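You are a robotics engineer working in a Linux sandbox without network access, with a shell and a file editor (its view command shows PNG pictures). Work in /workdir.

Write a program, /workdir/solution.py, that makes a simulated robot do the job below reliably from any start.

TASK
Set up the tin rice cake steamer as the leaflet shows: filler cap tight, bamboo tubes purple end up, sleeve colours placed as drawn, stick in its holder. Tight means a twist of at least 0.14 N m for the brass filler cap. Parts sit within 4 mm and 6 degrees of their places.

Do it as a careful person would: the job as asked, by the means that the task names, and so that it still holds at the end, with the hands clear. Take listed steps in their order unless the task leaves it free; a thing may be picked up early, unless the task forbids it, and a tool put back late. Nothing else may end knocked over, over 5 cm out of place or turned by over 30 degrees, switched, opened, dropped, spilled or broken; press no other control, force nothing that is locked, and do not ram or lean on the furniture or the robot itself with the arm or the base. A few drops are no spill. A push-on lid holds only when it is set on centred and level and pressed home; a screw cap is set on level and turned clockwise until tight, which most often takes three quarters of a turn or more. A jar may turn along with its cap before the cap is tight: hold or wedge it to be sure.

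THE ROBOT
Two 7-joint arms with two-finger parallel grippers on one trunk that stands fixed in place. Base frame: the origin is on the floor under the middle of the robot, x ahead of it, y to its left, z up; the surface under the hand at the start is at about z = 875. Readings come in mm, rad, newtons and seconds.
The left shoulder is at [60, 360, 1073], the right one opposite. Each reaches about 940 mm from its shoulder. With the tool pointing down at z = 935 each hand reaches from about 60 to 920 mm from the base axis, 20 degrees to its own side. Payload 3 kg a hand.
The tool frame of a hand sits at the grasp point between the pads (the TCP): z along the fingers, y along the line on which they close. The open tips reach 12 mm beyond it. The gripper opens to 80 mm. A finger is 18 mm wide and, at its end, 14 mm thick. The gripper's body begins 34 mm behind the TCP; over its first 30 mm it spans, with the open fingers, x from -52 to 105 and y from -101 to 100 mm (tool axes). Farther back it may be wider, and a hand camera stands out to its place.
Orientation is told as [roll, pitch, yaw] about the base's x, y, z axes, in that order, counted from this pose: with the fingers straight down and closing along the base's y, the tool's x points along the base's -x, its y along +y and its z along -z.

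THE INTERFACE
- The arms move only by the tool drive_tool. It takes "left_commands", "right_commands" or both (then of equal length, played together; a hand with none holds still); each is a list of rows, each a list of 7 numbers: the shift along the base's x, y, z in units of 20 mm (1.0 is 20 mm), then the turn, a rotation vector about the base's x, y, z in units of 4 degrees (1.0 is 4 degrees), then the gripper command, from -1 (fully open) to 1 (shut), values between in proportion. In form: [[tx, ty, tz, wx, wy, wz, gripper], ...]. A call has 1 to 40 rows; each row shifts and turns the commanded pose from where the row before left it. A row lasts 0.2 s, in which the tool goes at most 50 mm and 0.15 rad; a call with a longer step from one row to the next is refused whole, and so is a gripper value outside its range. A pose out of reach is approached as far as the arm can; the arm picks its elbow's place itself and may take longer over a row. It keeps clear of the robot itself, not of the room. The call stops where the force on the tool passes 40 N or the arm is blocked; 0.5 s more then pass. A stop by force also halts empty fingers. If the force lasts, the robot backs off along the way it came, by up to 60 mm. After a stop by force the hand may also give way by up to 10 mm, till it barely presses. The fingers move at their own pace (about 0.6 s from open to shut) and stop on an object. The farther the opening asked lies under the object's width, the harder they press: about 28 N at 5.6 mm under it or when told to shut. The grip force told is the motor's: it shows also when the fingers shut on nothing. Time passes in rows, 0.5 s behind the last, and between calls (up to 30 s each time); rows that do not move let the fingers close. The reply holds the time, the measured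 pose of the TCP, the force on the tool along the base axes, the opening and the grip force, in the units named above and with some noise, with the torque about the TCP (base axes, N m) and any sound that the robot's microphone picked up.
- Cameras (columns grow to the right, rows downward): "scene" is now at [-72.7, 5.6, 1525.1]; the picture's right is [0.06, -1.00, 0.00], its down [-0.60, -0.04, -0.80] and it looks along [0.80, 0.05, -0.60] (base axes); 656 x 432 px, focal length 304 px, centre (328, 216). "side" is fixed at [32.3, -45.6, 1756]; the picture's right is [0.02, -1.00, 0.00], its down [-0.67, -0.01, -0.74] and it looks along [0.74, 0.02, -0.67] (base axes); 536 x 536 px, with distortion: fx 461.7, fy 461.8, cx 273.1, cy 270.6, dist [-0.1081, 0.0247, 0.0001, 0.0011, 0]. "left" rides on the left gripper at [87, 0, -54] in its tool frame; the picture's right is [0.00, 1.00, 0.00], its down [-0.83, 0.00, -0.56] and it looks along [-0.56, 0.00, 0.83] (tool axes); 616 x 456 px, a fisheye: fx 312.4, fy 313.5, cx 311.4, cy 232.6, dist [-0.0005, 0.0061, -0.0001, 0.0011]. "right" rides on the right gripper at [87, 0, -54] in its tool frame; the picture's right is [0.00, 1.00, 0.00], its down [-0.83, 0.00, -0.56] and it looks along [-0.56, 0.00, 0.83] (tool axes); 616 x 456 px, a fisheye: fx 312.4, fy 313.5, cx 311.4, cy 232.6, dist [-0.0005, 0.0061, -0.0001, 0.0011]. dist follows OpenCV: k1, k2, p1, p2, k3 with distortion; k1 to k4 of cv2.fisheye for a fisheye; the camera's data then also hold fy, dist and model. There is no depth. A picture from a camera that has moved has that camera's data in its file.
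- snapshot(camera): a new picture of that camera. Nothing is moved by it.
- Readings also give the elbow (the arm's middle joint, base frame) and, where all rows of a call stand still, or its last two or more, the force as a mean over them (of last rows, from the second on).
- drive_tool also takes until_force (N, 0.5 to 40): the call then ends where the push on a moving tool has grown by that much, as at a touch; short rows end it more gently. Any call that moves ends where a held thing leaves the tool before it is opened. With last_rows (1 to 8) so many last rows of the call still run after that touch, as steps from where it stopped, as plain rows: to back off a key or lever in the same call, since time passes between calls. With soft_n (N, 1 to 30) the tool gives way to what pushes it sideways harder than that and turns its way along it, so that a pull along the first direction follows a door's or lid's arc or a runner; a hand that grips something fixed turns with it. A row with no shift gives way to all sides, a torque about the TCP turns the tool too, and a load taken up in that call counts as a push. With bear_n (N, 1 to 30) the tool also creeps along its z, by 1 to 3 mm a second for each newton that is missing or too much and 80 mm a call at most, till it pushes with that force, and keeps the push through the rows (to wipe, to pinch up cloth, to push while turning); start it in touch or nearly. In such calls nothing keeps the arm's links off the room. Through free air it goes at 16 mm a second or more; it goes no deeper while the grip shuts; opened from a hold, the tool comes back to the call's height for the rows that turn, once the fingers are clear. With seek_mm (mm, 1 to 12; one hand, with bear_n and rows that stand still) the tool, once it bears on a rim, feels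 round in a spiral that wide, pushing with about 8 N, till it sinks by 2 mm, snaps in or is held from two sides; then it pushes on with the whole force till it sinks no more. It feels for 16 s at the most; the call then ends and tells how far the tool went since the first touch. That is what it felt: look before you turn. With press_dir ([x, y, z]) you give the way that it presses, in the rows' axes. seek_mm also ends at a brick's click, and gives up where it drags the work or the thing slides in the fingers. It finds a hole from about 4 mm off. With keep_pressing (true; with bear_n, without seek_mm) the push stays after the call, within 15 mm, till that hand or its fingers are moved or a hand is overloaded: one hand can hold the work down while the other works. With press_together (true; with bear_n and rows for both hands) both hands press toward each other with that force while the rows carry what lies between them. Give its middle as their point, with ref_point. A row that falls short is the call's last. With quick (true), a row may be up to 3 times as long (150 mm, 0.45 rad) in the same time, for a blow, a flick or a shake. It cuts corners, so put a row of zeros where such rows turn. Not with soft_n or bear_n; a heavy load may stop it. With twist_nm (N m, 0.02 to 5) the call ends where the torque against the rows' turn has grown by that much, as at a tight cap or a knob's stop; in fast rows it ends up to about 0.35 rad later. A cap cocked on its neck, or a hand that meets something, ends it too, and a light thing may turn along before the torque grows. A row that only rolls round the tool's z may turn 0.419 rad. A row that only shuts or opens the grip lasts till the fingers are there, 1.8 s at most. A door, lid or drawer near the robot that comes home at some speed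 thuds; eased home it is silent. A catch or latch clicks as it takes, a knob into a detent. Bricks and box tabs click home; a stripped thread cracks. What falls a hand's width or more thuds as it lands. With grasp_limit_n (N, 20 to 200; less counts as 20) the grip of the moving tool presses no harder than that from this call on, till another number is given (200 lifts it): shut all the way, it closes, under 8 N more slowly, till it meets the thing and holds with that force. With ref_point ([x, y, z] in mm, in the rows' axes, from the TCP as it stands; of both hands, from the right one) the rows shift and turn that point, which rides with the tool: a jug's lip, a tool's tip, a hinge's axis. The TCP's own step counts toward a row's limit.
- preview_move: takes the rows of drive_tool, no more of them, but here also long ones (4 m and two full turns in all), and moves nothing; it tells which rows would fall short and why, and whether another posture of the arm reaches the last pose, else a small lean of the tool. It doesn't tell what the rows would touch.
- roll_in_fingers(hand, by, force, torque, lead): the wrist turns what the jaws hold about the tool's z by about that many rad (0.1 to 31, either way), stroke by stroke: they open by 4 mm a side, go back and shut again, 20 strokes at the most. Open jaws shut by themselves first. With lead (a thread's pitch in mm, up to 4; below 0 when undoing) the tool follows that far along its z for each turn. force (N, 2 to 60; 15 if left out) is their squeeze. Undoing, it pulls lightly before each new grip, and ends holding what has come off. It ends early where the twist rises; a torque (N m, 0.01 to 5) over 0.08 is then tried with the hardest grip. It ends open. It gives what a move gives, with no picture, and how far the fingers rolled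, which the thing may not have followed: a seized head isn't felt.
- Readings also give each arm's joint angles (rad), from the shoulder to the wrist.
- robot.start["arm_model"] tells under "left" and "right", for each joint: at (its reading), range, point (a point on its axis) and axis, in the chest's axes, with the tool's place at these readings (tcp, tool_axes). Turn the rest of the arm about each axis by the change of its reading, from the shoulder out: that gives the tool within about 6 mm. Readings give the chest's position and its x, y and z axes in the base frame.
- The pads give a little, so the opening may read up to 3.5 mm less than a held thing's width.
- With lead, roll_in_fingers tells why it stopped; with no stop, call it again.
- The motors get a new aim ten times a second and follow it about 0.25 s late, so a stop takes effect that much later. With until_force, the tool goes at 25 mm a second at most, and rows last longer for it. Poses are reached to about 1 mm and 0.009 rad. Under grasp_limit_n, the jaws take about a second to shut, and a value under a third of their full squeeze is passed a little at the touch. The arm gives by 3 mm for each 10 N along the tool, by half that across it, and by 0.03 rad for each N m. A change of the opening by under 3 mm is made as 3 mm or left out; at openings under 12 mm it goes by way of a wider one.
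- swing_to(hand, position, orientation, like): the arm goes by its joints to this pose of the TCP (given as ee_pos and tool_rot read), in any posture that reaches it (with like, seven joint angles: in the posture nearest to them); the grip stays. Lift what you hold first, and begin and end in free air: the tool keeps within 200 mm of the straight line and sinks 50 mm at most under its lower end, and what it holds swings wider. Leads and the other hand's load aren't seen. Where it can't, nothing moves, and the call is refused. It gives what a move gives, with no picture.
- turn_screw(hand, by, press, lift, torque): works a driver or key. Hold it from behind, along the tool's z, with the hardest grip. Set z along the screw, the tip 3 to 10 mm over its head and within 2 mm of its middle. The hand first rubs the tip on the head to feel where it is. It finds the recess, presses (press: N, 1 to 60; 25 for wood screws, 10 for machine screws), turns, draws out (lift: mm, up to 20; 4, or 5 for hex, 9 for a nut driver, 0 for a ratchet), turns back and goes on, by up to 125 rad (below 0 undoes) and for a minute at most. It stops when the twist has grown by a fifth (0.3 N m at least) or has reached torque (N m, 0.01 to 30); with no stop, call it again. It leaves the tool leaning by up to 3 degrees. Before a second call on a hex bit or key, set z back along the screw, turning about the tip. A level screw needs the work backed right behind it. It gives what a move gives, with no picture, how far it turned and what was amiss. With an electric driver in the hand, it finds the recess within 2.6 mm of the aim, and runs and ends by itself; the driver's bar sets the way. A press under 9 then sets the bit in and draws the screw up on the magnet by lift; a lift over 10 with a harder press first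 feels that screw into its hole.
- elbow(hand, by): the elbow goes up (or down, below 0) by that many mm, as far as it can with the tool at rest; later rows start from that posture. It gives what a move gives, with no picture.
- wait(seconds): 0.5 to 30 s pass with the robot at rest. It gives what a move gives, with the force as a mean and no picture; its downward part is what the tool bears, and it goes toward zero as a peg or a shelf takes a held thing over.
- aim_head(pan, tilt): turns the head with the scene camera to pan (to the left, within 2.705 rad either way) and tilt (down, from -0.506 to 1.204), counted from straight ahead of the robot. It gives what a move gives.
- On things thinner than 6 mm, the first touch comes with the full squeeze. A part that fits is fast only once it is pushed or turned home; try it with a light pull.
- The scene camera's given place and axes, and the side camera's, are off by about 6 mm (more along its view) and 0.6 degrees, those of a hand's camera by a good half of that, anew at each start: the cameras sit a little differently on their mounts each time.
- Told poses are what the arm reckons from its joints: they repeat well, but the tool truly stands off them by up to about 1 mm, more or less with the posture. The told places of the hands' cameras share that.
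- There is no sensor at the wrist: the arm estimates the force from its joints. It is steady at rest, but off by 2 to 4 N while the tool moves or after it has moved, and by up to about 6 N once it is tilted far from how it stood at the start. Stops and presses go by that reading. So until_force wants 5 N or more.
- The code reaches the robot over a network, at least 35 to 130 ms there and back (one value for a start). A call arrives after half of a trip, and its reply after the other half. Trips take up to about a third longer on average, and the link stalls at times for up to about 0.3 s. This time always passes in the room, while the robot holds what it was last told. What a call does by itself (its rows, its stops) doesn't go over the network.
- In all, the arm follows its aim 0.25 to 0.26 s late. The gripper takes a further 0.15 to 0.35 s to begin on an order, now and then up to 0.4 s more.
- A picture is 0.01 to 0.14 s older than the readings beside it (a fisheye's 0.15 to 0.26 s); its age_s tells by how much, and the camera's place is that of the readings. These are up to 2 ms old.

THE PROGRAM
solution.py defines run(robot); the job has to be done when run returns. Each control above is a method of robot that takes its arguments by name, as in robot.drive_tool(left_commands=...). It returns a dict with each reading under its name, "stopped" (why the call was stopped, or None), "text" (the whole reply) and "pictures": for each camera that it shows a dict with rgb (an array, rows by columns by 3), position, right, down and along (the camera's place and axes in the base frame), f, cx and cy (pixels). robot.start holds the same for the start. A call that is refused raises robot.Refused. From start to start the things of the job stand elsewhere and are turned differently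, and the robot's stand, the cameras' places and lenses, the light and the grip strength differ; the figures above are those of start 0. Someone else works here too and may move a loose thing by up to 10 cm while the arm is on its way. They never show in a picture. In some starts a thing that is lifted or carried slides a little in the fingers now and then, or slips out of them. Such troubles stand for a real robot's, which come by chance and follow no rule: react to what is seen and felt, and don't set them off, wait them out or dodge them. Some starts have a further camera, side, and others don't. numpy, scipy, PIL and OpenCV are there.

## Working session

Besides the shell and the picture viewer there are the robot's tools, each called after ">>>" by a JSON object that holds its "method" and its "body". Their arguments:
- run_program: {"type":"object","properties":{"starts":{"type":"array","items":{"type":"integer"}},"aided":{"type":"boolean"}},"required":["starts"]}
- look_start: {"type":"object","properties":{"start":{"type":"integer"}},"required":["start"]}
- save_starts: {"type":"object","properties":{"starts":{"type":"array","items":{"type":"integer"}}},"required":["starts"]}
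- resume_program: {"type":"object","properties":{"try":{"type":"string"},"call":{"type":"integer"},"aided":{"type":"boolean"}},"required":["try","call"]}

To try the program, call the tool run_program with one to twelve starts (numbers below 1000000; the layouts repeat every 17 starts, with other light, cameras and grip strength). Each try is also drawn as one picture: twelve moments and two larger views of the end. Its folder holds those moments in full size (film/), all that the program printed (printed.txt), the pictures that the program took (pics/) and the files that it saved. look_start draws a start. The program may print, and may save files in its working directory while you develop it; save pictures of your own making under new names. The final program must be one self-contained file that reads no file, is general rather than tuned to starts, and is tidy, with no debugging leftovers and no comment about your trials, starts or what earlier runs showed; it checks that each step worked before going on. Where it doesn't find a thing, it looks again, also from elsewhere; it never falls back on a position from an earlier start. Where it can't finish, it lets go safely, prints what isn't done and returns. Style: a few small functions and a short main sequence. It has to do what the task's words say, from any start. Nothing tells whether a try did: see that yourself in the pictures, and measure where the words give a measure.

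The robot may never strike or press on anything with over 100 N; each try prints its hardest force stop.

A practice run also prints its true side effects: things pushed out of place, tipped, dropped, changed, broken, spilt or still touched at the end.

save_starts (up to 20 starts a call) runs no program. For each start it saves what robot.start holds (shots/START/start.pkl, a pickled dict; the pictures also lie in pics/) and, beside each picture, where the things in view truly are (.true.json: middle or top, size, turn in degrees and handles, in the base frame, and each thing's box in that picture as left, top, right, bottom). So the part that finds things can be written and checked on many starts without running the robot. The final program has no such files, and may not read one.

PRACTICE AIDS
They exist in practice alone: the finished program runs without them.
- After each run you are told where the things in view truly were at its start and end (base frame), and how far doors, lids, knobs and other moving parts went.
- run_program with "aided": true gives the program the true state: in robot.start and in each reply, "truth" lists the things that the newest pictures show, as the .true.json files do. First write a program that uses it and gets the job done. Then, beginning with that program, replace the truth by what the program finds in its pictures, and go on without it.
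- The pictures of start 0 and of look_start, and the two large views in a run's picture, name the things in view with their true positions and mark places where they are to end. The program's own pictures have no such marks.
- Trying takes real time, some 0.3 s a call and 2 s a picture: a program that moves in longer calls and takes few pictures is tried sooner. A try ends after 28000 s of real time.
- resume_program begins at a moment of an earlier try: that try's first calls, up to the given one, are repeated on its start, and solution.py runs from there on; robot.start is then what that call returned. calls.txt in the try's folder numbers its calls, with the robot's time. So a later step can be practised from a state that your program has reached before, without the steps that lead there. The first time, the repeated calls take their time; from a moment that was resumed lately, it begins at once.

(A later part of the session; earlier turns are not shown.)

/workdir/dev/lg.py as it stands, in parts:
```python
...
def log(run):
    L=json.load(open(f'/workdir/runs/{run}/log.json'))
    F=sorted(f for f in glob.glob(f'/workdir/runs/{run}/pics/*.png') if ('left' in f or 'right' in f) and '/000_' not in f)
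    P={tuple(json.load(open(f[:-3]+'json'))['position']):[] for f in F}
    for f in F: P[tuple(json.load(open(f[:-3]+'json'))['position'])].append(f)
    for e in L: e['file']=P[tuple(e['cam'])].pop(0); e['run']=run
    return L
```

```bash
cd /workdir; cat dev/clear.py dev/a1.py
```

```text
Z=np.array([0,0,1.])
def flat(t): return np.array(t['centre'])*[1,1,0]
def extra(r): print('   TEXT',[l for l in r['text'].split('\n') if not l.startswith(('left_','right_','chest','clock','head'))])
def box(x,y,z,step=9):
    g=[np.linspace(a,b,int((b-a)/step)+2) for a,b in (x,y,z)]
    return np.stack(np.meshgrid(*g),-1).reshape(-1,3)
BODY=np.vstack([box((-32,32),(-102,102),(-100,-34),14),box((32,105),(-16,16),(-75,-34),14),box((-55,55),(-55,55),(-260,-100),28)])
def hand_points(w):
    f=np.vstack([box((-9,9),(w/2,w/2+14),(-8,12)),box((-10,10),(w/2+8,w/2+26),(-34,-18))])
    return np.vstack([BODY,f,f*[1,-1,1]])
def clearance(p,a,w,obs):
    P=p+hand_points(w)@att(*a).T; O=np.array(obs,float)
    side=np.linalg.norm(P[:,None,:2]-O[:,:2],axis=2)-O[:,2]; up=P[:,None,2]-O[:,3]
    return min(np.maximum(side,up).min(),P[:,2].min()-881)
def stretch(h,p,a):
    z=att(*a)[:,2]; v=p-207*z-[60,360 if h=='left' else -360,1073]
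    return np.hypot(v@z,np.linalg.norm(np.cross(v,z))-88)
def choose(h,p,w,obs,leans,high=0,want=12):
    home=np.degrees(np.arctan2(p[1]-(360 if h=='left' else -360),p[0]-60))
    def score(a): return min(clearance(p,a,w,obs),want)+min(0,700-max(stretch(h,p,a),stretch(h,p+Z*high,a)))-0.02*abs(a[0]-home)-0.05*abs(a[1]-leans[0])
    a=max([(y,l) for y in range(-110,101,10) for l in leans],key=score)
    print('choose',h,p,a,clearance(p,a,w,obs).round(1),stretch(h,p,a).round(),stretch(h,p+Z*high,a).round())
    return a
SLEEVES=('yellow','red','blue')
TRUE=dict(cap='cap',tube='tube',stick='stick',lid='lid',boiler='boiler',yellow='sleeve',red='sleeve',blue='sleeve')
DIM=dict(cap=(16,32),tube=(15,150),stick=(9,175),lid=(83,34),yellow=(20.5,70),red=(20.5,70),blue=(20.5,70))
class W: pass
LOG=[]
def snap(h,tag):
    p=h.snap(); LOG.append(dict(tag=tag,hand=h.h,cam=list(map(float,p['position'])),tcp=h.pos.tolist(),att=h.a.tolist(),width=h.last[h.h+'_width'],truth=[{k:t.get(k) for k in ('name','centre','yaw','tilt','foot_top_z')} for t in h.shot['truth']]))
    json.dump(LOG,open('log.json','w')); return h.shot
def near(shot,kind,p):
    T=[t for t in truth(shot,TRUE[kind])]
    return min(T,key=lambda t:np.linalg.norm(np.array(t['centre'])-p)) if T else None
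def obstacles(skip=None):
    B,by=W.B,W.by
    o=[[*B[:2],83,1016]]+[[*(B+pol(90,by+k))[:2],30,968] for k in (90,-90)]+[[*(B+pol(96,by-130))[:2],9,958]]
    o+=[[*(B+[-95+k*115,160,0])[:2],10,900+260*k] for k in np.linspace(0,1,8)]
    for n,p in W.at.items():
        if n!=skip: r,h=DIM[n.rstrip('012')]; o.append([p[0],p[1],r,p[2]+h])
    return o
def travel(h,p,a,load=0,skip=None,r=25):
    obs=obstacles(skip); a=np.r_[a,0][:3]; w=h.last[h.h+'_width']; O=np.array(obs)
    for z in np.arange(max(h.p[2],p[2]),1300,10):
        ok=True
        for t in np.linspace(0,1,12):
            q=(h.p+(p-h.p)*t)*[1,1,0]+Z*z
            if clearance(q,h.a+(a-h.a)*t,w,obs)<15 or (load and np.maximum(np.linalg.norm(O[:,:2]-q[:2],axis=1)-O[:,2]-r,z-load-O[:,3]).min()<10): ok=False;break
        if ok: break
    if z>h.p[2]+1: h.go(h.p*[1,1,0]+Z*z,step=25)
    if h.last['stopped']: print('!!',h.last['text'][:300])
    h.go(p*[1,1,0]+Z*z,a)
    if h.last['stopped']: print('!!',h.last['text'][:300])
    h.go(p,fine=True)
def park(h):
    travel(h,np.array([560,330 if h.h=='left' else -330,1200.]),(0,0)); q=h.last[h.h+'_joint angles']
    if abs(q[0])+abs(q[2])>1: print('POSTURE',h.h,q)
class Lost(Exception): pass
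def held(h,kind,tag,soft=False):
    if h.last['stopped']: h.drive([[0]*6]*5)
    s=snap(h,'held '+kind+' '+tag); t=near(s,kind,h.pos-Z*40); w=h.last[h.h+'_width']
    d=att(h.a[0]).T@(np.array(t['centre'])-h.pos)*[-1,1,-1] if t else None
    print('HELD',kind,tag,h.h,'w',w,'d',None if d is None else d.round(1),t and (t['tilt'],round(t['yaw']-h.a[0])%360))
    if w<3:
        h.r.wait(seconds=2); s=h.r.snapshot(camera='scene'); tell(s,TRUE[kind]); print('SLIP',kind,tag,h.h)
        if soft: return None
        raise Lost(kind)
    return t
def fetch(h,name,z,w,leans):
    kind=name.rstrip('012')
    for k in range(4):
        p=W.at[name]; g=p*[1,1,0]+Z*z
        a=choose(h.h,g,w,obstacles(name),leans,high=100)
        h.jaw(w); travel(h,g+Z*50,a)
        s=snap(h,'pick '+kind); t=near(s,kind,p+Z*DIM[kind][1]/2)
        others=[q for n,q in W.at.items() if n!=name and TRUE[n.rstrip('012')]==TRUE[kind]]
        T=[t for t in truth(h.r.snapshot(camera='scene') if t is None or np.linalg.norm((flat(t)-p)[:2])>8 else s,TRUE[kind]) if all(np.linalg.norm((flat(t)-q)[:2])>8 for q in others)]
        t=min(T,key=lambda t:np.linalg.norm((flat(t)-p)[:2]))
        q=flat(t)+Z*881; W.at[name]=q
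        if np.linalg.norm(q-p)>8: print('MOVED',name,p,q,t); continue
        h.go(q*[1,1,0]+Z*(z+30),fine=True); h.go(q*[1,1,0]+Z*z,step=8,until_force=8); h.jaw(0)
        if h.last[h.h+'_width']>5:
            h.by(Z*45,step=15)
            if held(h,kind,'lifted',True): del W.at[name]; return
        else: print('EMPTY',name); h.by(Z*50)
    raise Lost(name)
def relay(name,z,w,leans):
    kind=name.rstrip('012'); h=W.R
    fetch(h,name,z,w,leans)
    spot=W.relay
    a=choose('right',spot+Z*z,w,obstacles(),(h.a[1],))
    travel(h,spot+Z*(z+25),a,load=z-881); held(h,kind,'relay')
    h.go(spot+Z*(z-15),step=3,until_force=6); h.jaw(w); W.at[name]=spot+Z*881; h.by(Z*50); snap(h,'stood '+kind); park(h)
def run(robot):
    import sys; out=sys.stdout; sys.stdout=open('out.txt','w',buffering=1)
    try: job(robot)
    except Lost as e: print('LOST',e)
    for h in (W.L,W.R): snap(h,'end')
    sys.stdout=out; print([l.strip() for l in open('out.txt') if l.split(' ')[0] in ('LOST','MOVED','EMPTY','SLIP','!!')][:6])
def job(robot):
    Hand.say=lambda s,tag: s.last['stopped'] and print('  ',s.h,s.pos,s.last[s.h+'_ft_force'],s.last['stopped'][:110].split('hand)')[-1][:60])
    L=W.L=Hand(robot,'left'); R=W.R=Hand(robot,'right'); s=robot.start
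    b=truth(s,'boiler')[0]; l=truth(s,'lid')[0]
    W.B=flat(b); C=flat(l); W.by=b['yaw']+90; ly=l['yaw']+90
    W.at={'lid':C+Z*881}
    for n,t in zip(SLEEVES,truth(s,'sleeve')): W.at[n]=flat(t)+Z*881
    for i,t in enumerate(truth(s,'tube')): W.at['tube%d'%i]=flat(t)+Z*881
    for n in ('stick','cap'): W.at[n]=flat(truth(s,n)[0])+Z*881
    W.relay=C+[-33,22,0]
    L.go([600,200,1230],(0,0)); snap(L,'survey'); R.go([600,-330,1230],(0,0)); snap(R,'survey')
    L.go([600,380,1150],(10,15)); snap(L,'leaflet'); L.go(W.B+[-100,215,1020],(0,20)); snap(L,'leaflet'); L.by([-30,0,200])
    park(L)
    for k in (-35,25,85): R.go(C+Z*1130-pol(30,k),(k,0),fine=True); snap(R,'calib')
    R.go([620,-200,1180],(0,0)); snap(R,'survey'); park(R)
    for k in (50,-10,-70): L.go(W.B+Z*1180-pol(30,k),(k,0),fine=True); snap(L,'boiler')
    for k in (30,-30,-90): L.go(C+Z*1090-pol(50,k)+[-20,20,0],(k,0),fine=True); snap(L,'calib')
    # lid
    for k in range(5):
        S=C+pol(50,ly+180); L.jaw(52); travel(L,S+Z*970,(ly-90,10)); l=truth(snap(L,'pick lid'),'lid')[0]
        d=np.linalg.norm(flat(l)-C); C=flat(l); ly=l['yaw']+90; W.at['lid']=C+Z*881
        if d>5: print('MOVED lid',l); continue
        S=C+pol(50,ly+180); L.go(S+Z*935,fine=True); L.go(S+Z*907,step=5,until_force=8); L.jaw(0)
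        L.by(Z*60,step=15)
        if held(L,'lid','lifted',True): break
    del W.at['lid']; L.go(S+Z*1050,step=20)
    T=W.B+pol(50,W.by+180)
    L.go(T+[-20,-60,1050],(W.by-90,10)); held(L,'lid','near')
    L.go(T+Z*1030,fine=True); l=held(L,'lid','over'); b=truth(L.shot,'boiler')
    if b and np.linalg.norm(flat(b[0])-W.B)>3: print('MOVED boiler',b); raise Lost('boiler')
    L.by(W.B-flat(l),fine=True)
    L.by(-Z*40,step=3,until_force=9); L.jaw(52); L.by(Z*80); L.go(W.B+[-20,0,1130],(0,0)); tell(snap(L,'lidded'),'lid','boiler'); park(L)
    # cap
    relay('cap',908,46,(20,0,10,30,40,50))
    P=W.B+pol(55,W.by); lean=0 if stretch('left',P+Z*1040,(0,0))<700 else 12
    fetch(L,'cap',912,46,(lean,))
    travel(L,P+Z*1075,(0,lean),load=35); held(L,'cap','high'); b=truth(L.shot,'boiler')[0]; W.B=flat(b); W.by=b['yaw']+90; P=W.B+pol(55,W.by)
    H=W.B+pol(100.3,W.by-129.7)
    R.jaw(36); pre=H+Z*945-80*att(50,45)[:,2]; R.go(pre*[1,1,0]+Z*1120,(50,45)); R.go(pre,fine=True); b=truth(snap(R,'holder'),'boiler')[0]
    if np.linalg.norm(flat(b)-W.B)>3: print('MOVED boiler',b); raise Lost('boiler')
    R.go(H+Z*945,step=8,until_force=10); R.jaw(0); print('holder',R.last['right_width'],R.last['right_grasp_force'],L.last['left_grasp_force'],R.last['right_ft_force'])
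    L.go(P+Z*1040,(60,lean),fine=True); c=held(L,'cap','over'); L.by((P-flat(c)),fine=True); L.by(-Z*30,step=2,until_force=6)
    span=180 if lean==0 else 120
    for k in range(14):
        L.go(L.p-Z*span/180,(60-span,lean),turn=7.5,twist_nm=0.3,hold=1); st=L.last['stopped']
        if st:
            x=L.rot[:,1]; L.a[0]=(np.degrees(np.arctan2(-x[0],x[1]))+150)%360-150; L.R=L.rot
            L.go(L.p,(L.a[0]-14,lean),turn=2,hold=5); t1=L.last['left_wrist_torque'][2]
        L.jaw(38)
        if st:
            L.drive([[0]*6]*4); t=t1-L.last['left_wrist_torque'][2]; print('TORQUE',k,round(t,2),L.last['left_grasp_force']); tell(snap(L,'tight'),'cap','boiler')
            if t>0.12: break
        L.go(L.p*[1,1,0]+Z*(1014 if k else 1018),(60,lean),turn=8); L.jaw(0)
    R.jaw(36); R.go(pre); R.go(pre*[1,1,0]+Z*1120); park(R)
    L.by(Z*70); L.go(W.B+[-20,0,1130],(0,0)); s=snap(L,'capped'); tell(s,'cap','boiler','lid'); park(L)
    for i,k in enumerate((65,-65,180)):
        n='tube%d'%i
        relay(n,1015,44,(20,30,40)); fetch(L,n,1015,44,(20,))
        l=truth(s,'lid')[0]; S=flat(l)+pol(50,l['yaw']+90+k)
        a=choose('left',S+Z*1117,44,obstacles(),(20,),high=50)
        travel(L,S+Z*1155,a,load=134); t=held(L,'tube','over'); s=L.shot; l=truth(s,'lid')[0]; S=flat(l)+pol(50,l['yaw']+90+k)
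        L.by(S-flat(t),fine=True); L.by(-Z*48,step=3,until_force=6); L.jaw(44); L.by(Z*70); tell(snap(L,'tubed'),'tube'); W.at[n]=S+Z*983; park(L)
    for n,i in (('yellow',0),('blue',1),('red',2)):
        relay(n,943,54,(10,0,20,30)); fetch(L,n,949,54,(20,))
        S=W.at['tube%d'%i]*[1,1,0]
        a=choose('left',S+Z*1112,54,obstacles('tube%d'%i),(20,),high=110)
        travel(L,S+Z*1225-pol(45,a[0]),a,load=70); held(L,n,'beside')
        L.go(S+Z*1212,fine=True); t=held(L,n,'over'); S=flat(near(L.shot,'tube',S+Z*1058))
        L.by(S-flat(t),fine=True); L.by(-Z*25,step=3,until_force=6)
        if not L.last['stopped']: L.go(L.p*[1,1,0]+Z*1110,step=5,until_force=6)
        L.jaw(50); L.go(L.p*[1,1,0]+Z*1190); tell(snap(L,'sleeved'),'sleeve'); park(L)
    H=W.B+pol(96.3,W.by-129.7)
    fetch(R,'stick',1040,30,(28,))
    a=choose('right',H+Z*1058,30,obstacles(),(28,),high=80)
    R.go(R.p*[1,1,0]+Z*1135); R.go(H-pol(40,a[0])+Z*1135,a); held(R,'stick','beside'); R.go(H+Z*1130,fine=True); t=held(R,'stick','over')
    R.by(H-flat(t),fine=True); R.by(-Z*85,step=4,until_force=6); R.jaw(30); R.by(-pol(60,a[0])+Z*50); tell(snap(R,'sticked'),'stick'); park(R)
    L.go(W.B+[-90,0,1230],(0,0)); snap(L,'final'); park(L)
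```

```bash
cd /workdir; cat dev/geo.py dev/meas.py dev/lg.py dev/mont.py dev/tr.py
```

```text
import numpy as np, cv2, json, pickle
def load(path):
    p=json.load(open(path.replace('.png','.json')))
    for k in ('position','right','down','along','dist'):
        if k in p: p[k]=np.array(p[k],float)
    p['rgb']=cv2.imread(path)[:,:,::-1].copy()
    return p
def axes(p):
    M=np.array([p['right'],p['down'],p['along']],float)
    u,_,vt=np.linalg.svd(M); return u@vt
def project(p,P):
    P=np.asarray(P,float); Q=(P-p['position'])@axes(p).T
    x,y,z=Q[...,0],Q[...,1],Q[...,2]
    fy=p.get('fy',p['f'])
    if p.get('model')=='fisheye':
        r=np.hypot(x,y)+1e-12; t=np.arctan2(r,z); k=p['dist']; t2=t*t
        d=t*(1+t2*(k[0]+t2*(k[1]+t2*(k[2]+t2*k[3]))))/r
        return np.stack([p['cx']+p['f']*x*d,p['cy']+fy*y*d],-1)
    a,b=x/z,y/z
    if p.get('model')=='radial':
        k1,k2,p1,p2,k3=p['dist']; r2=a*a+b*b; s=1+r2*(k1+r2*(k2+r2*k3))
        a,b=a*s+2*p1*a*b+p2*(r2+2*a*a), b*s+p1*(r2+2*b*b)+2*p2*a*b
    return np.stack([p['cx']+p['f']*a,p['cy']+fy*b],-1)
def ray(p,uv):
    uv=np.asarray(uv,float); fy=p.get('fy',p['f'])
    a=(uv[...,0]-p['cx'])/p['f']; b=(uv[...,1]-p['cy'])/fy
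    if p.get('model')=='fisheye':
        d=np.hypot(a,b)+1e-12; t=d.copy(); k=p['dist']
        for _ in range(8):
            t2=t*t; t=d/(1+t2*(k[0]+t2*(k[1]+t2*(k[2]+t2*k[3]))))
        v=np.stack([a/d*np.sin(t),b/d*np.sin(t),np.cos(t)],-1)
    else:
        if p.get('model')=='radial':
            k1,k2,p1,p2,k3=p['dist']; a0,b0=a,b
            for _ in range(10):
                r2=a*a+b*b; s=1+r2*(k1+r2*(k2+r2*k3)); a,b=(a0-2*p1*a*b-p2*(r2+2*a*a))/s,(b0-p1*(r2+2*b*b)-2*p2*a*b)/s
        v=np.stack([a,b,np.ones_like(a)],-1); v/=np.linalg.norm(v,axis=-1,keepdims=True)
    return v@axes(p)
def onz(p,uv,z):
    d=ray(p,uv); return p['position']+d*((z-p['position'][2])/d[...,2])[...,None]
def tri(obs):
    A=np.zeros((3,3)); b=np.zeros(3); L=[]
    for p,uv in obs:
        d=ray(p,uv); M=np.eye(3)-np.outer(d,d); A+=M; b+=M@p['position']; L.append((M,p['position']))
    X=np.linalg.solve(A,b); return X,[round(float(np.linalg.norm(M@(X-c))),2) for M,c in L]
def ortho(p,c,z,half,s=4):
    """top view, x up, y left"""
    n=int(2*half*s); g=(np.arange(n)-(n-1)/2)/s
    P=np.stack(np.broadcast_arrays(c[0]-g[:,None],c[1]-g[None,:],z),-1)
    uv=project(p,P).astype(np.float32)
    return cv2.remap(p['rgb'],uv[...,0],uv[...,1],cv2.INTER_CUBIC)
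def save(name,rgb): cv2.imwrite(name,np.ascontiguousarray(rgb[:,:,::-1]))
import sys; sys.path.insert(0,'/workdir/dev')
from geo import *
from scipy.spatial.transform import Rotation as Rot
from scipy.ndimage import map_coordinates, gaussian_filter
from scipy.optimize import least_squares
def corrected(p,m):
    A=axes(p); q=dict(p); q['position']=p['position']+m[:3]@A
    B=Rot.from_rotvec(np.radians(m[3:])).as_matrix()@A
    q['right'],q['down'],q['along']=B; return q
def circ(c,r,n=48,a0=0,a1=360):
    a=np.radians(np.linspace(a0,a1,n,endpoint=False))
    return np.array(c)+r*np.stack([np.cos(a),np.sin(a),0*a],1), np.stack([np.cos(a),np.sin(a),0*a],1)
def edges(p,P,N,w,pol):
    "search along N (3D, mm) +-w mm; pol +1: brighter outward, 0 any colour"
    s=np.linspace(-w,w,41); uv=project(p,P[:,None]+s[None,:,None]*N[:,None])
    if 'sm' not in p: p['sm']=gaussian_filter(p['rgb'].astype(float),(0.6,0.6,0))
    I=np.stack([map_coordinates(p['sm'][...,k],[uv[...,1],uv[...,0]],order=3,mode='nearest',prefilter=False) for k in range(3)],-1)
    g=np.gradient(I,axis=1)/(s[1]-s[0])
    g=np.linalg.norm(g,axis=2) if pol==0 else np.maximum(pol*g.mean(2),0)
    k=np.argmax(g,1); i=np.arange(len(P)); ok=(k>0)&(k<40); k=np.clip(k,1,39)
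    a,b,c=g[i,k-1],g[i,k],g[i,k+1]; d=s[k]+(s[1]-s[0])*0.5*(a-c)/(a-2*b+c-1e-9)
    q=project(p,P+d[:,None]*N); T=np.cross(N,[0,0,1]); t=project(p,P+0.1*T)-project(p,P); n=np.stack([t[:,1],-t[:,0]],1); n/=np.linalg.norm(n,axis=1)[:,None]
    ok&=(b>6)&(q[:,0]>3)&(q[:,0]<612)&(q[:,1]>3)&(q[:,1]<452)
    return q,n,ok
def fit(pics,model,x0,widths=(5,4,3,2,1.5,1.5),m0=np.zeros(6),mw=1.):
    keys=list(x0); x=np.r_[m0,[x0[k] for k in keys]]
    for p in pics: p['sm']=gaussian_filter(p['rgb'].astype(float),(0.5,0.5,0))
    for w in widths:
        cs=model(dict(zip(keys,x[6:])))
        E=[[edges(corrected(p,x[:6]),P,N,w,pol) for (P,N),pol in cs] for p in pics]
        def res(y):
            cs=model(dict(zip(keys,y[6:]))); out=[mw*(y[:6]-m0)/[3,3,3,.3,.3,.3]]
            for p,e in zip(pics,E):
                c=corrected(p,y[:6])
                for ((P,N),pol),(q,n,ok) in zip(cs,e): out.append((((project(c,P)-q)*n).sum(1))[ok])
            return np.concatenate(out)
        r=least_squares(res,x,loss='cauchy',f_scale=0.5*w/1.5); x=r.x
    print('median res',np.median(abs(r.fun)).round(2),len(r.fun),'mount',x[:6].round(2)); X=dict(zip(keys,x[6:].round(2).tolist())); print(X)
    return X,x[:6]
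def draw(pics,model,X,m,s=3,half=110):
    out=[]
    for p in pics:
        c=corrected(p,m); cs=model(X); uv0=project(c,np.vstack([P for (P,N),_ in cs])).mean(0).astype(int)
        im=cv2.copyMakeBorder(p['rgb'],half,half,half,half,0)[uv0[1]:uv0[1]+2*half,uv0[0]:uv0[0]+2*half]
        im=cv2.resize(im,None,fx=s,fy=s,interpolation=cv2.INTER_CUBIC)
        for (P,N),_ in cs:
            for q in (project(c,P)-uv0+half+0.5)*s-0.5: cv2.circle(im,tuple(np.round(q).astype(int)),1,(0,255,0),-1)
        out.append(im[::-1,::-1])
    return out
import json,glob,os,numpy as np
from geo import load
def log(run):
    L=json.load(open(f'/workdir/runs/{run}/log.json'))
    F=sorted(f for f in glob.glob(f'/workdir/runs/{run}/pics/*.png') if ('left' in f or 'right' in f) and '/000_' not in f)
    P={tuple(json.load(open(f[:-3]+'json'))['position']):[] for f in F}
    for f in F: P[tuple(json.load(open(f[:-3]+'json'))['position'])].append(f)
    for e in L: e['file']=P[tuple(e['cam'])].pop(0); e['run']=run
    return L
import sys,cv2,numpy as np,glob
# mont.py out cols scale files...
out,cols,s=sys.argv[1],int(sys.argv[2]),float(sys.argv[3])
ims=[]
for f in sys.argv[4:]:
    im=cv2.imread(f)
    if 'left' in f or 'right' in f: im=im[::-1,::-1].copy()
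    im=cv2.resize(im,None,fx=s,fy=s,interpolation=cv2.INTER_CUBIC if s>1 else cv2.INTER_AREA)
    cv2.putText(im,f.split('/')[-1][:-4],(5,20),0,0.6,(0,0,255),2); ims.append(im)
H=max(i.shape[0] for i in ims);W=max(i.shape[1] for i in ims)
ims=[cv2.copyMakeBorder(i,0,H-i.shape[0],0,W-i.shape[1],0) for i in ims]
while len(ims)%cols: ims.append(np.zeros_like(ims[0]))
cv2.imwrite(out,np.vstack([np.hstack(ims[i:i+cols]) for i in range(0,len(ims),cols)]))
import json
def things(i):
    T={}
    for c in ['scene','side','left','right']:
        for t in json.load(open(f'/workdir/shots/{i}/pics/000_{c}.true.json'))['things']:
            T[(t['name'],tuple(t['centre']))]=t
    return list(T.values())
def get(i,name): return sorted([t for t in things(i) if name in t['name']],key=lambda t:-t['centre'][1])
```

```bash
cd /workdir; for r in runs/024_*; do echo == $r; grep -E "^(TORQUE|holder|POSTURE|SHORT|SLIP|MOVED|EMPTY|LOST|!!)" $r/out.txt | cut -c1-170; done
```

```text
== runs/024_start10
holder 16.7 21.3 22.2 [-0.5, -2.1, 0.7]
TORQUE 5 0.26 0.2
POSTURE right [-0.522, -0.234, 0.518, 1.963, 0.119, 1.377, -0.044]
== runs/024_start11
holder 16.5 24.1 23.8 [-0.3, 0.3, -0.9]
TORQUE 6 0.43 0.1
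POSTURE right [-0.515, -0.218, 0.518, 1.946, 0.105, 1.395, -0.024]
== runs/024_start12
holder 16.7 33.7 34.7 [-0.9, -0.2, 0.1]
TORQUE 5 0.15 0.0
SLIP tube lifted left
SLIP tube lifted left
POSTURE right [-0.529, -0.227, 0.525, 1.955, 0.12, 1.386, -0.035]
== runs/024_start13
holder 16.6 35.1 35.2 [1.3, 3.0, 1.9]
TORQUE 6 0.33 0.1
!! clock: 609.8
SLIP red relay right
LOST red
== runs/024_start15
holder 16.8 31.1 30.9 [1.8, -1.9, 1.0]
TORQUE 1 0.03 0.1
TORQUE 6 -0.04 0.1
TORQUE 7 0.43 0.1
== runs/024_start16
holder 16.9 23.7 24.0 [1.4, -1.7, 0.1]
TORQUE 5 0.15 0.0
!! clock: 353.6
SLIP tube over left
LOST tube
== runs/024_start2
SLIP cap lifted left
SLIP cap lifted left
holder 16.7 37.3 37.2 [1.1, -1.3, -0.3]
TORQUE 6 0.41 0.0
MOVED blue [ 649. -260.  881.] [ 699. -223.  881.] {'name': 'cloth grip sleeve', 'centre': [699.0, -223.0, 916.0], 'size': [41.0, 41.0, 70.0], 'yaw': -78.0, 'tilt': 0, 'f
== runs/024_start22
holder 16.8 39.0 38.5 [1.5, -0.5, -0.1]
TORQUE 5 0.16 0.0
POSTURE right [-0.59, -0.234, 0.576, 1.953, 0.14, 1.388, -0.054]
POSTURE right [-0.555, -0.229, 0.546, 1.951, 0.129, 1.389, -0.047]
== runs/024_start4
holder 16.8 42.1 41.9 [-0.8, 1.4, 1.0]
TORQUE 6 0.4 0.0
== runs/024_start6
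holder 16.9 26.5 25.9 [-1.8, 1.8, 0.2]
TORQUE 5 0.24 0.0
SLIP tube lifted right
POSTURE right [-0.604, -0.237, 0.592, 1.951, 0.134, 1.393, -0.054]
POSTURE right [-0.586, -0.232, 0.578, 1.95, 0.129, 1.395, -0.051]
MOVED red [ 637. -188.  881.] [ 632. -118.  881.] {'name': 'cloth grip sleeve', 'centre': [632.0, -118.0, 916.0], 'size': [41.0, 41.0, 70.0], 'yaw': -91.0, 'tilt': 0, 'fo
== runs/024_start8
holder 16.9 35.0 35.2 [-1.3, -2.1, 2.8]
TORQUE 5 0.24 0.0
POSTURE right [-0.888, -0.305, 0.826, 1.951, 0.23, 1.405, -0.131]
POSTURE right [-0.606, -0.239, 0.593, 1.955, 0.141, 1.386, -0.058]
POSTURE right [-1.005, -0.353, 0.911, 1.95, 0.288, 1.419, -0.173]
SLIP red lifted right
POSTURE right [-0.915, -0.314, 0.845, 1.953, 0.243, 1.401, -0.136]
POSTURE right [-0.819, -0.29, 0.766, 1.958, 0.211, 1.396, -0.115]
== runs/024_start9
holder 16.7 22.0 22.1 [1.5, 1.5, 1.0]
TORQUE 6 0.15 0.1
SLIP tube lifted right
SLIP tube lifted left
SLIP tube lifted left
```

```bash
cd /workdir; dev/py - <<'E'
import re,glob,numpy as np
for r in sorted(glob.glob('runs/024_*')+glob.glob('runs/021_*')):
    print('==',r)
    last={}
    for l in open(r+'/out.txt'):
        if l.startswith('HELD'):
            m=re.match(r'HELD (\w+) (\w+) (\w+) w ([\d.]+) d (\[.*?\]|None) (.*)',l)
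            k,tag,h,w,d,rest=m.groups()
            if d=='None': continue
            d=np.array(d[1:-1].split(),float); tilt=float(rest.strip('()').split(',')[0])
            if tag=='lifted': last[k]=(d,tilt)
            if float(w)>3 and (np.abs(d-last[k][0]).max()>1.2 or (tilt>2.5 and k!='lid') or tilt>4): print('   ',k,tag,h,w,d,tilt,'lifted',last[k])
E
```

```text
== runs/021_start1
    lid lifted left 6.5 [  2.6  33.7 -12.6] 5.0 lifted (array([  2.6,  33.7, -12.6]), 5.0)
    lid near left 6.2 [  3.1  34.1 -11.8] 7.0 lifted (array([  2.6,  33.7, -12.6]), 5.0)
    lid over left 6.2 [  3.2  33.8 -12.8] 7.0 lifted (array([  2.6,  33.7, -12.6]), 5.0)
== runs/021_start14
== runs/021_start2
== runs/021_start3
    lid lifted left 6.5 [  1.3  34.3 -12.7] 5.0 lifted (array([  1.3,  34.3, -12.7]), 5.0)
    lid near left 6.2 [  1.5  33.7 -12.2] 5.0 lifted (array([  1.3,  34.3, -12.7]), 5.0)
    lid over left 6.2 [  1.4  33.8 -13. ] 6.0 lifted (array([  1.3,  34.3, -12.7]), 5.0)
== runs/021_start4
== runs/021_start6
    lid near left 6.5 [  1.6  34.2 -12. ] 5.0 lifted (array([  0.5,  33.8, -12.5]), 0.0)
    lid over left 6.5 [  1.8  34.3 -12.3] 5.0 lifted (array([  0.5,  33.8, -12.5]), 0.0)
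== runs/021_start7
    tube relay right 29.5 [  1.4   0.4 -59. ] 0.0 lifted (array([  0.1,  -0.3, -59. ]), 0.0)
== runs/021_start8
    lid over left 6.5 [  1.1  34.1 -12.2] 5.0 lifted (array([  0.6,  34.2, -12.9]), 3.0)
== runs/024_start10
    lid near left 38.9 [ 1.1 51.2 -8.5] 0.0 lifted (array([ 0.9, 50. , -8.4]), 0.0)
    blue over left 40.0 [ -1.3  -0.7 -33. ] 1.0 lifted (array([ -0.2,   0.6, -32.9]), 1.0)
== runs/024_start11
    blue relay right 40.0 [  1.2  -0.1 -26.9] 0.0 lifted (array([ -0.1,  -0.2, -26.7]), 0.0)
== runs/024_start12
    cap relay right 30.9 [  0.8  -0.8 -11. ] 0.0 lifted (array([ -1. ,  -0.2, -10.7]), 0.0)
    cap over left 30.6 [ -0.7  -0.  -15.9] 0.0 lifted (array([ -0.9,   0.2, -14.4]), 0.0)
    tube relay right 29.2 [ -1.8  -0.5 -58.5] 0.0 lifted (array([ -0.5,  -0.4, -59.2]), 0.0)
    tube relay right 29.2 [ -0.7  -1.7 -59.2] 0.0 lifted (array([  0.3,  -0.1, -58.6]), 0.0)
    yellow over left 39.1 [  1.1  -0.2 -34.4] 1.0 lifted (array([ -0.1,  -0.6, -33. ]), 1.0)
    blue relay right 39.8 [ -1.4  -0.9 -26.8] 0.0 lifted (array([  0.6,  -0.4, -26.8]), 0.0)
== runs/024_start13
== runs/024_start15
    tube relay right 29.4 [ -1.2  -0.1 -58.6] 0.0 lifted (array([  0.2,   0.5, -58.6]), 0.0)
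    tube relay right 29.4 [ -1.   -1.3 -58. ] 0.0 lifted (array([  0.4,  -0.2, -58. ]), 0.0)
    stick beside right 15.1 [ -0.6  -0.3 -71.1] 0.0 lifted (array([  0.7,   0. , -71.5]), 0.0)
== runs/024_start16
    cap relay right 30.8 [  0.1  -0.4 -13.2] 0.0 lifted (array([  0. ,  -0.2, -11.8]), 0.0)
== runs/024_start2
== runs/024_start22
    lid over left 38.8 [-0.7 49.9 -9.4] 0.0 lifted (array([-0.1, 51.3, -8.6]), 0.0)
    red beside left 39.0 [ -0.8   0.6 -38.7] 0.0 lifted (array([  0.5,   0.9, -33. ]), 1.0)
    red over left 39.0 [ -0.3   0.5 -38.9] 0.0 lifted (array([  0.5,   0.9, -33. ]), 1.0)
== runs/024_start4
    yellow beside left 39.7 [  0.1  -0.2 -33.9] 0.0 lifted (array([  0.8,   1.1, -33. ]), 0.0)
== runs/024_start6
    cap relay right 30.6 [ -0.6  -0.4 -14.1] 1.0 lifted (array([ -0.1,   0.3, -10. ]), 0.0)
== runs/024_start8
    stick beside right 15.1 [  0.7   0.2 -70.8] 0.0 lifted (array([ -0.6,  -0.2, -71.3]), 0.0)
== runs/024_start9
    yellow beside left 39.2 [  0.6   0.  -38.4] 0.0 lifted (array([  0.6,   0.8, -32.8]), 0.0)
    yellow over left 39.2 [  0.3   0.4 -38. ] 0.0 lifted (array([  0.6,   0.8, -32.8]), 0.0)
```

```bash
cd /workdir; grep -n -B6 -A6 "!!" runs/024_start16/out.txt | cut -c1-220; echo; grep -n -B6 -A6 "!!" runs/024_start13/out.txt | cut -c1-220; tail -12 runs/024_start16/calls.txt | cut -c1-250; ls runs/024_start16
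```

```text
41-HELD tube relay right w 29.6 d [  0.5   0.1 -58.6] (0, 320)
42-   right [ 657.1   10.6 1014.4] [1.0, 0.8, 0.6] : the force on the tool changed by as much as was asked; the
43-choose left [ 657.   10. 1015.] (-30, 20) 35.8 549.0 577.0
44-HELD tube lifted left w 28.7 d [  0.2  -0.1 -83.8] (0, 17)
45-choose left [ 725.47357814  189.85262036 1117.        ] (10, 20) 13.8 579.0 599.0
46-   left [ 725.   190.4 1164.5] [1.4, -0.3, 1.4] : the held thing left the tool; the commanded pose is now th
47:!! clock: 353.6
48-left_ee_pos: [725.0, 190.4, 1164.5]
49-left_tool_rot: [0.004, -0.351, 0.162]
50-left_ft_force: [1.4, -0.3, 1.4]
51-left_wrist_torque: [0.16, 0.1, -0.13]
52-left_width: 0.0
53-left_grasp_force: 18.5

88-   TRUE cloth grip sleeve [680.0, 165.0, 1042.0] 93.0 0 [1007.0, 1077.0]
89-   TRUE cloth grip sleeve [643.0, -254.0, 916.0] -87.0 0 [881.0, 951.0]
90-choose right [ 643. -254.  943.] (10, 10) 48.6 474.0 496.0
91-HELD red lifted right w 40.2 d [  0.2   0.3 -26.7] (0, 263)
92-choose right [648. -43. 943.] (30, np.float64(10.0)) 43.6 549.0 549.0
93-   right [ 645.7 -108.2  987. ] [0.0, 1.1, -0.1] : the held thing left the tool; the commanded pose is now th
94:!! clock: 609.8
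95-left_ee_pos: [560.0, 330.7, 1200.0]
96-left_tool_rot: [-0.005, -0.005, -0.004]
97-left_ft_force: [0.0, -0.9, 0.5]
98-left_wrist_torque: [0.05, -0.11, -0.07]
99-left_width: 49.9
100-left_grasp_force: 0.0
204 346.9 s drive_tool
205 348.4 s drive_tool
206 349.7 s drive_tool
207 349.8 s snapshot
208 351.6 s drive_tool
209 353.6 s drive_tool
210 354.9 s drive_tool
211 355.0 s snapshot
212 357.6 s wait
213 357.6 s snapshot
214 357.7 s snapshot
215 357.7 s snapshot
calls.txt
film
film.png
log.json
out.txt
pics
printed.txt
solution.py
```

```bash
cd /workdir
cat > dev/show.py <<'E'
import sys,cv2,numpy as np
from lg import log
def sheet(ims,cols,out,s=1):
    ims=[cv2.resize(i,None,fx=s,fy=s,interpolation=cv2.INTER_CUBIC if s>1 else cv2.INTER_AREA) for i in ims]
    H=max(i.shape[0] for i in ims);W=max(i.shape[1] for i in ims)
    ims=[cv2.copyMakeBorder(np.ascontiguousarray(i),0,H-i.shape[0],0,W-i.shape[1],0) for i in ims]
    while len(ims)%cols: ims.append(np.zeros_like(ims[0]))
    cv2.imwrite(out,np.vstack([np.hstack(ims[i:i+cols]) for i in range(0,len(ims),cols)]))
def lab(im,t):
    im=np.ascontiguousarray(im); cv2.putText(im,t,(5,18),0,0.55,(0,0,255),2); return im
if __name__=='__main__':
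    L=log(sys.argv[1]); idx=eval(sys.argv[2])
    sheet([lab(cv2.imread(L[i]['file'])[::-1,::-1],f"{i} {L[i]['tag']} {L[i]['hand']}") for i in idx],3,'/tmp/v.png')
E
dev/py -c "
from lg import log
print([(i,e['tag']) for i,e in enumerate(log('024_start10'))])"; dev/py dev/show.py 024_start10 "[0,1,2,3,4,7,8,11,14]"
```

```text
[(0, 'survey'), (1, 'survey'), (2, 'leaflet'), (3, 'leaflet'), (4, 'calib'), (5, 'calib'), (6, 'calib'), (7, 'survey'), (8, 'boiler'), (9, 'boiler'), (10, 'boiler'), (11, 'calib'), (12, 'calib'), (13, 'calib'), (14, 'pick lid'), (15, 'held lid lifted'), (16, 'held lid near'), (17, 'held lid over'), (18, 'lidded'), (19, 'pick cap'), (20, 'held cap lifted'), (21, 'held cap relay'), (22, 'stood cap'), (23, 'pick cap'), (24, 'held cap lifted'), (25, 'held cap high'), (26, 'holder'), (27, 'held cap over'), (28, 'tight'), (29, 'capped'), (30, 'pick tube'), (31, 'held tube lifted'), (32, 'held tube relay'), (33, 'stood tube'), (34, 'pick tube'), (35, 'held tube lifted'), (36, 'held tube over'), (37, 'tubed'), (38, 'pick tube'), (39, 'held tube lifted'), (40, 'held tube relay'), (41, 'stood tube'), (42, 'pick tube'), (43, 'held tube lifted'), (44, 'held tube over'), (45, 'tubed'), (46, 'pick tube'), (47, 'held tube lifted'), (48, 'held tube relay'), (49, 'stood tube'), (50, 'pick tube'), (51, 'held tube lifted'), (52, 'held tube over'), (53, 'tubed'), (54, 'pick yellow'), (55, 'held yellow lifted'), (56, 'held yellow relay'), (57, 'stood yellow'), (58, 'pick yellow'), (59, 'held yellow lifted'), (60, 'held yellow beside'), (61, 'held yellow over'), (62, 'sleeved'), (63, 'pick blue'), (64, 'held blue lifted'), (65, 'held blue relay'), (66, 'stood blue'), (67, 'pick blue'), (68, 'held blue lifted'), (69, 'held blue beside'), (70, 'held blue over'), (71, 'sleeved'),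 (72, 'pick red'), (73, 'held red lifted'), (74, 'held red relay'), (75, 'stood red'), (76, 'pick red'), (77, 'held red lifted'), (78, 'held red beside'), (79, 'held red over'), (80, 'sleeved'), (81, 'pick stick'), (82, 'held stick lifted'), (83, 'held stick beside'), (84, 'held stick over'), (85, 'sticked'), (86, 'final'), (87, 'end'), (88, 'end')]
```

View /tmp/v.png

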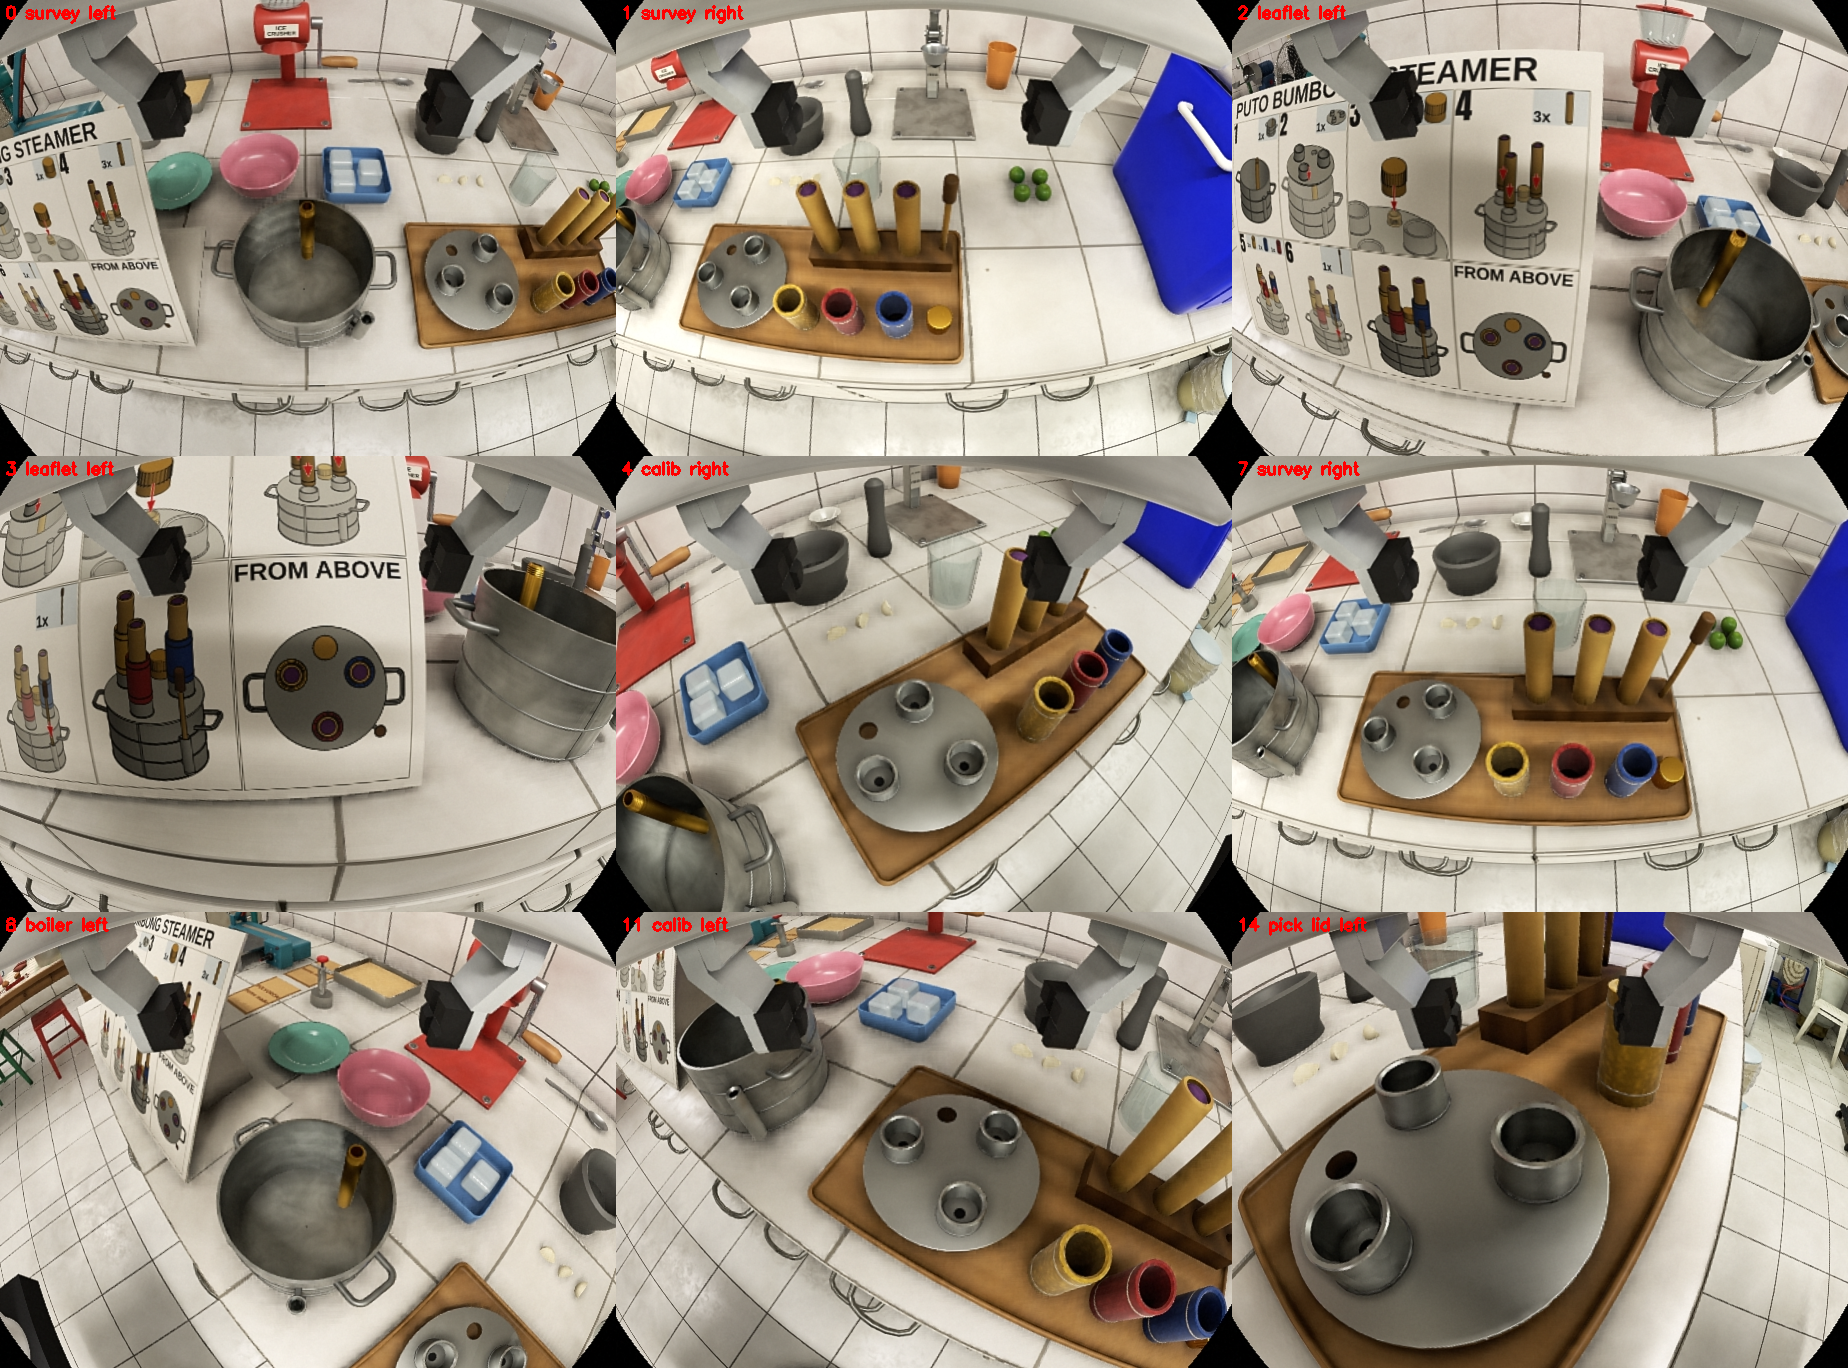

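```bash
cd /workdir; dev/py dev/show.py 024_start10 "[17,18,19,24,27,26,29,34,36]"; cp /tmp/v.png /tmp/v1.png; dev/py dev/show.py 024_start10 "[52,58,60,61,80,81,83,84,86]"
```

```text
(no output)
```

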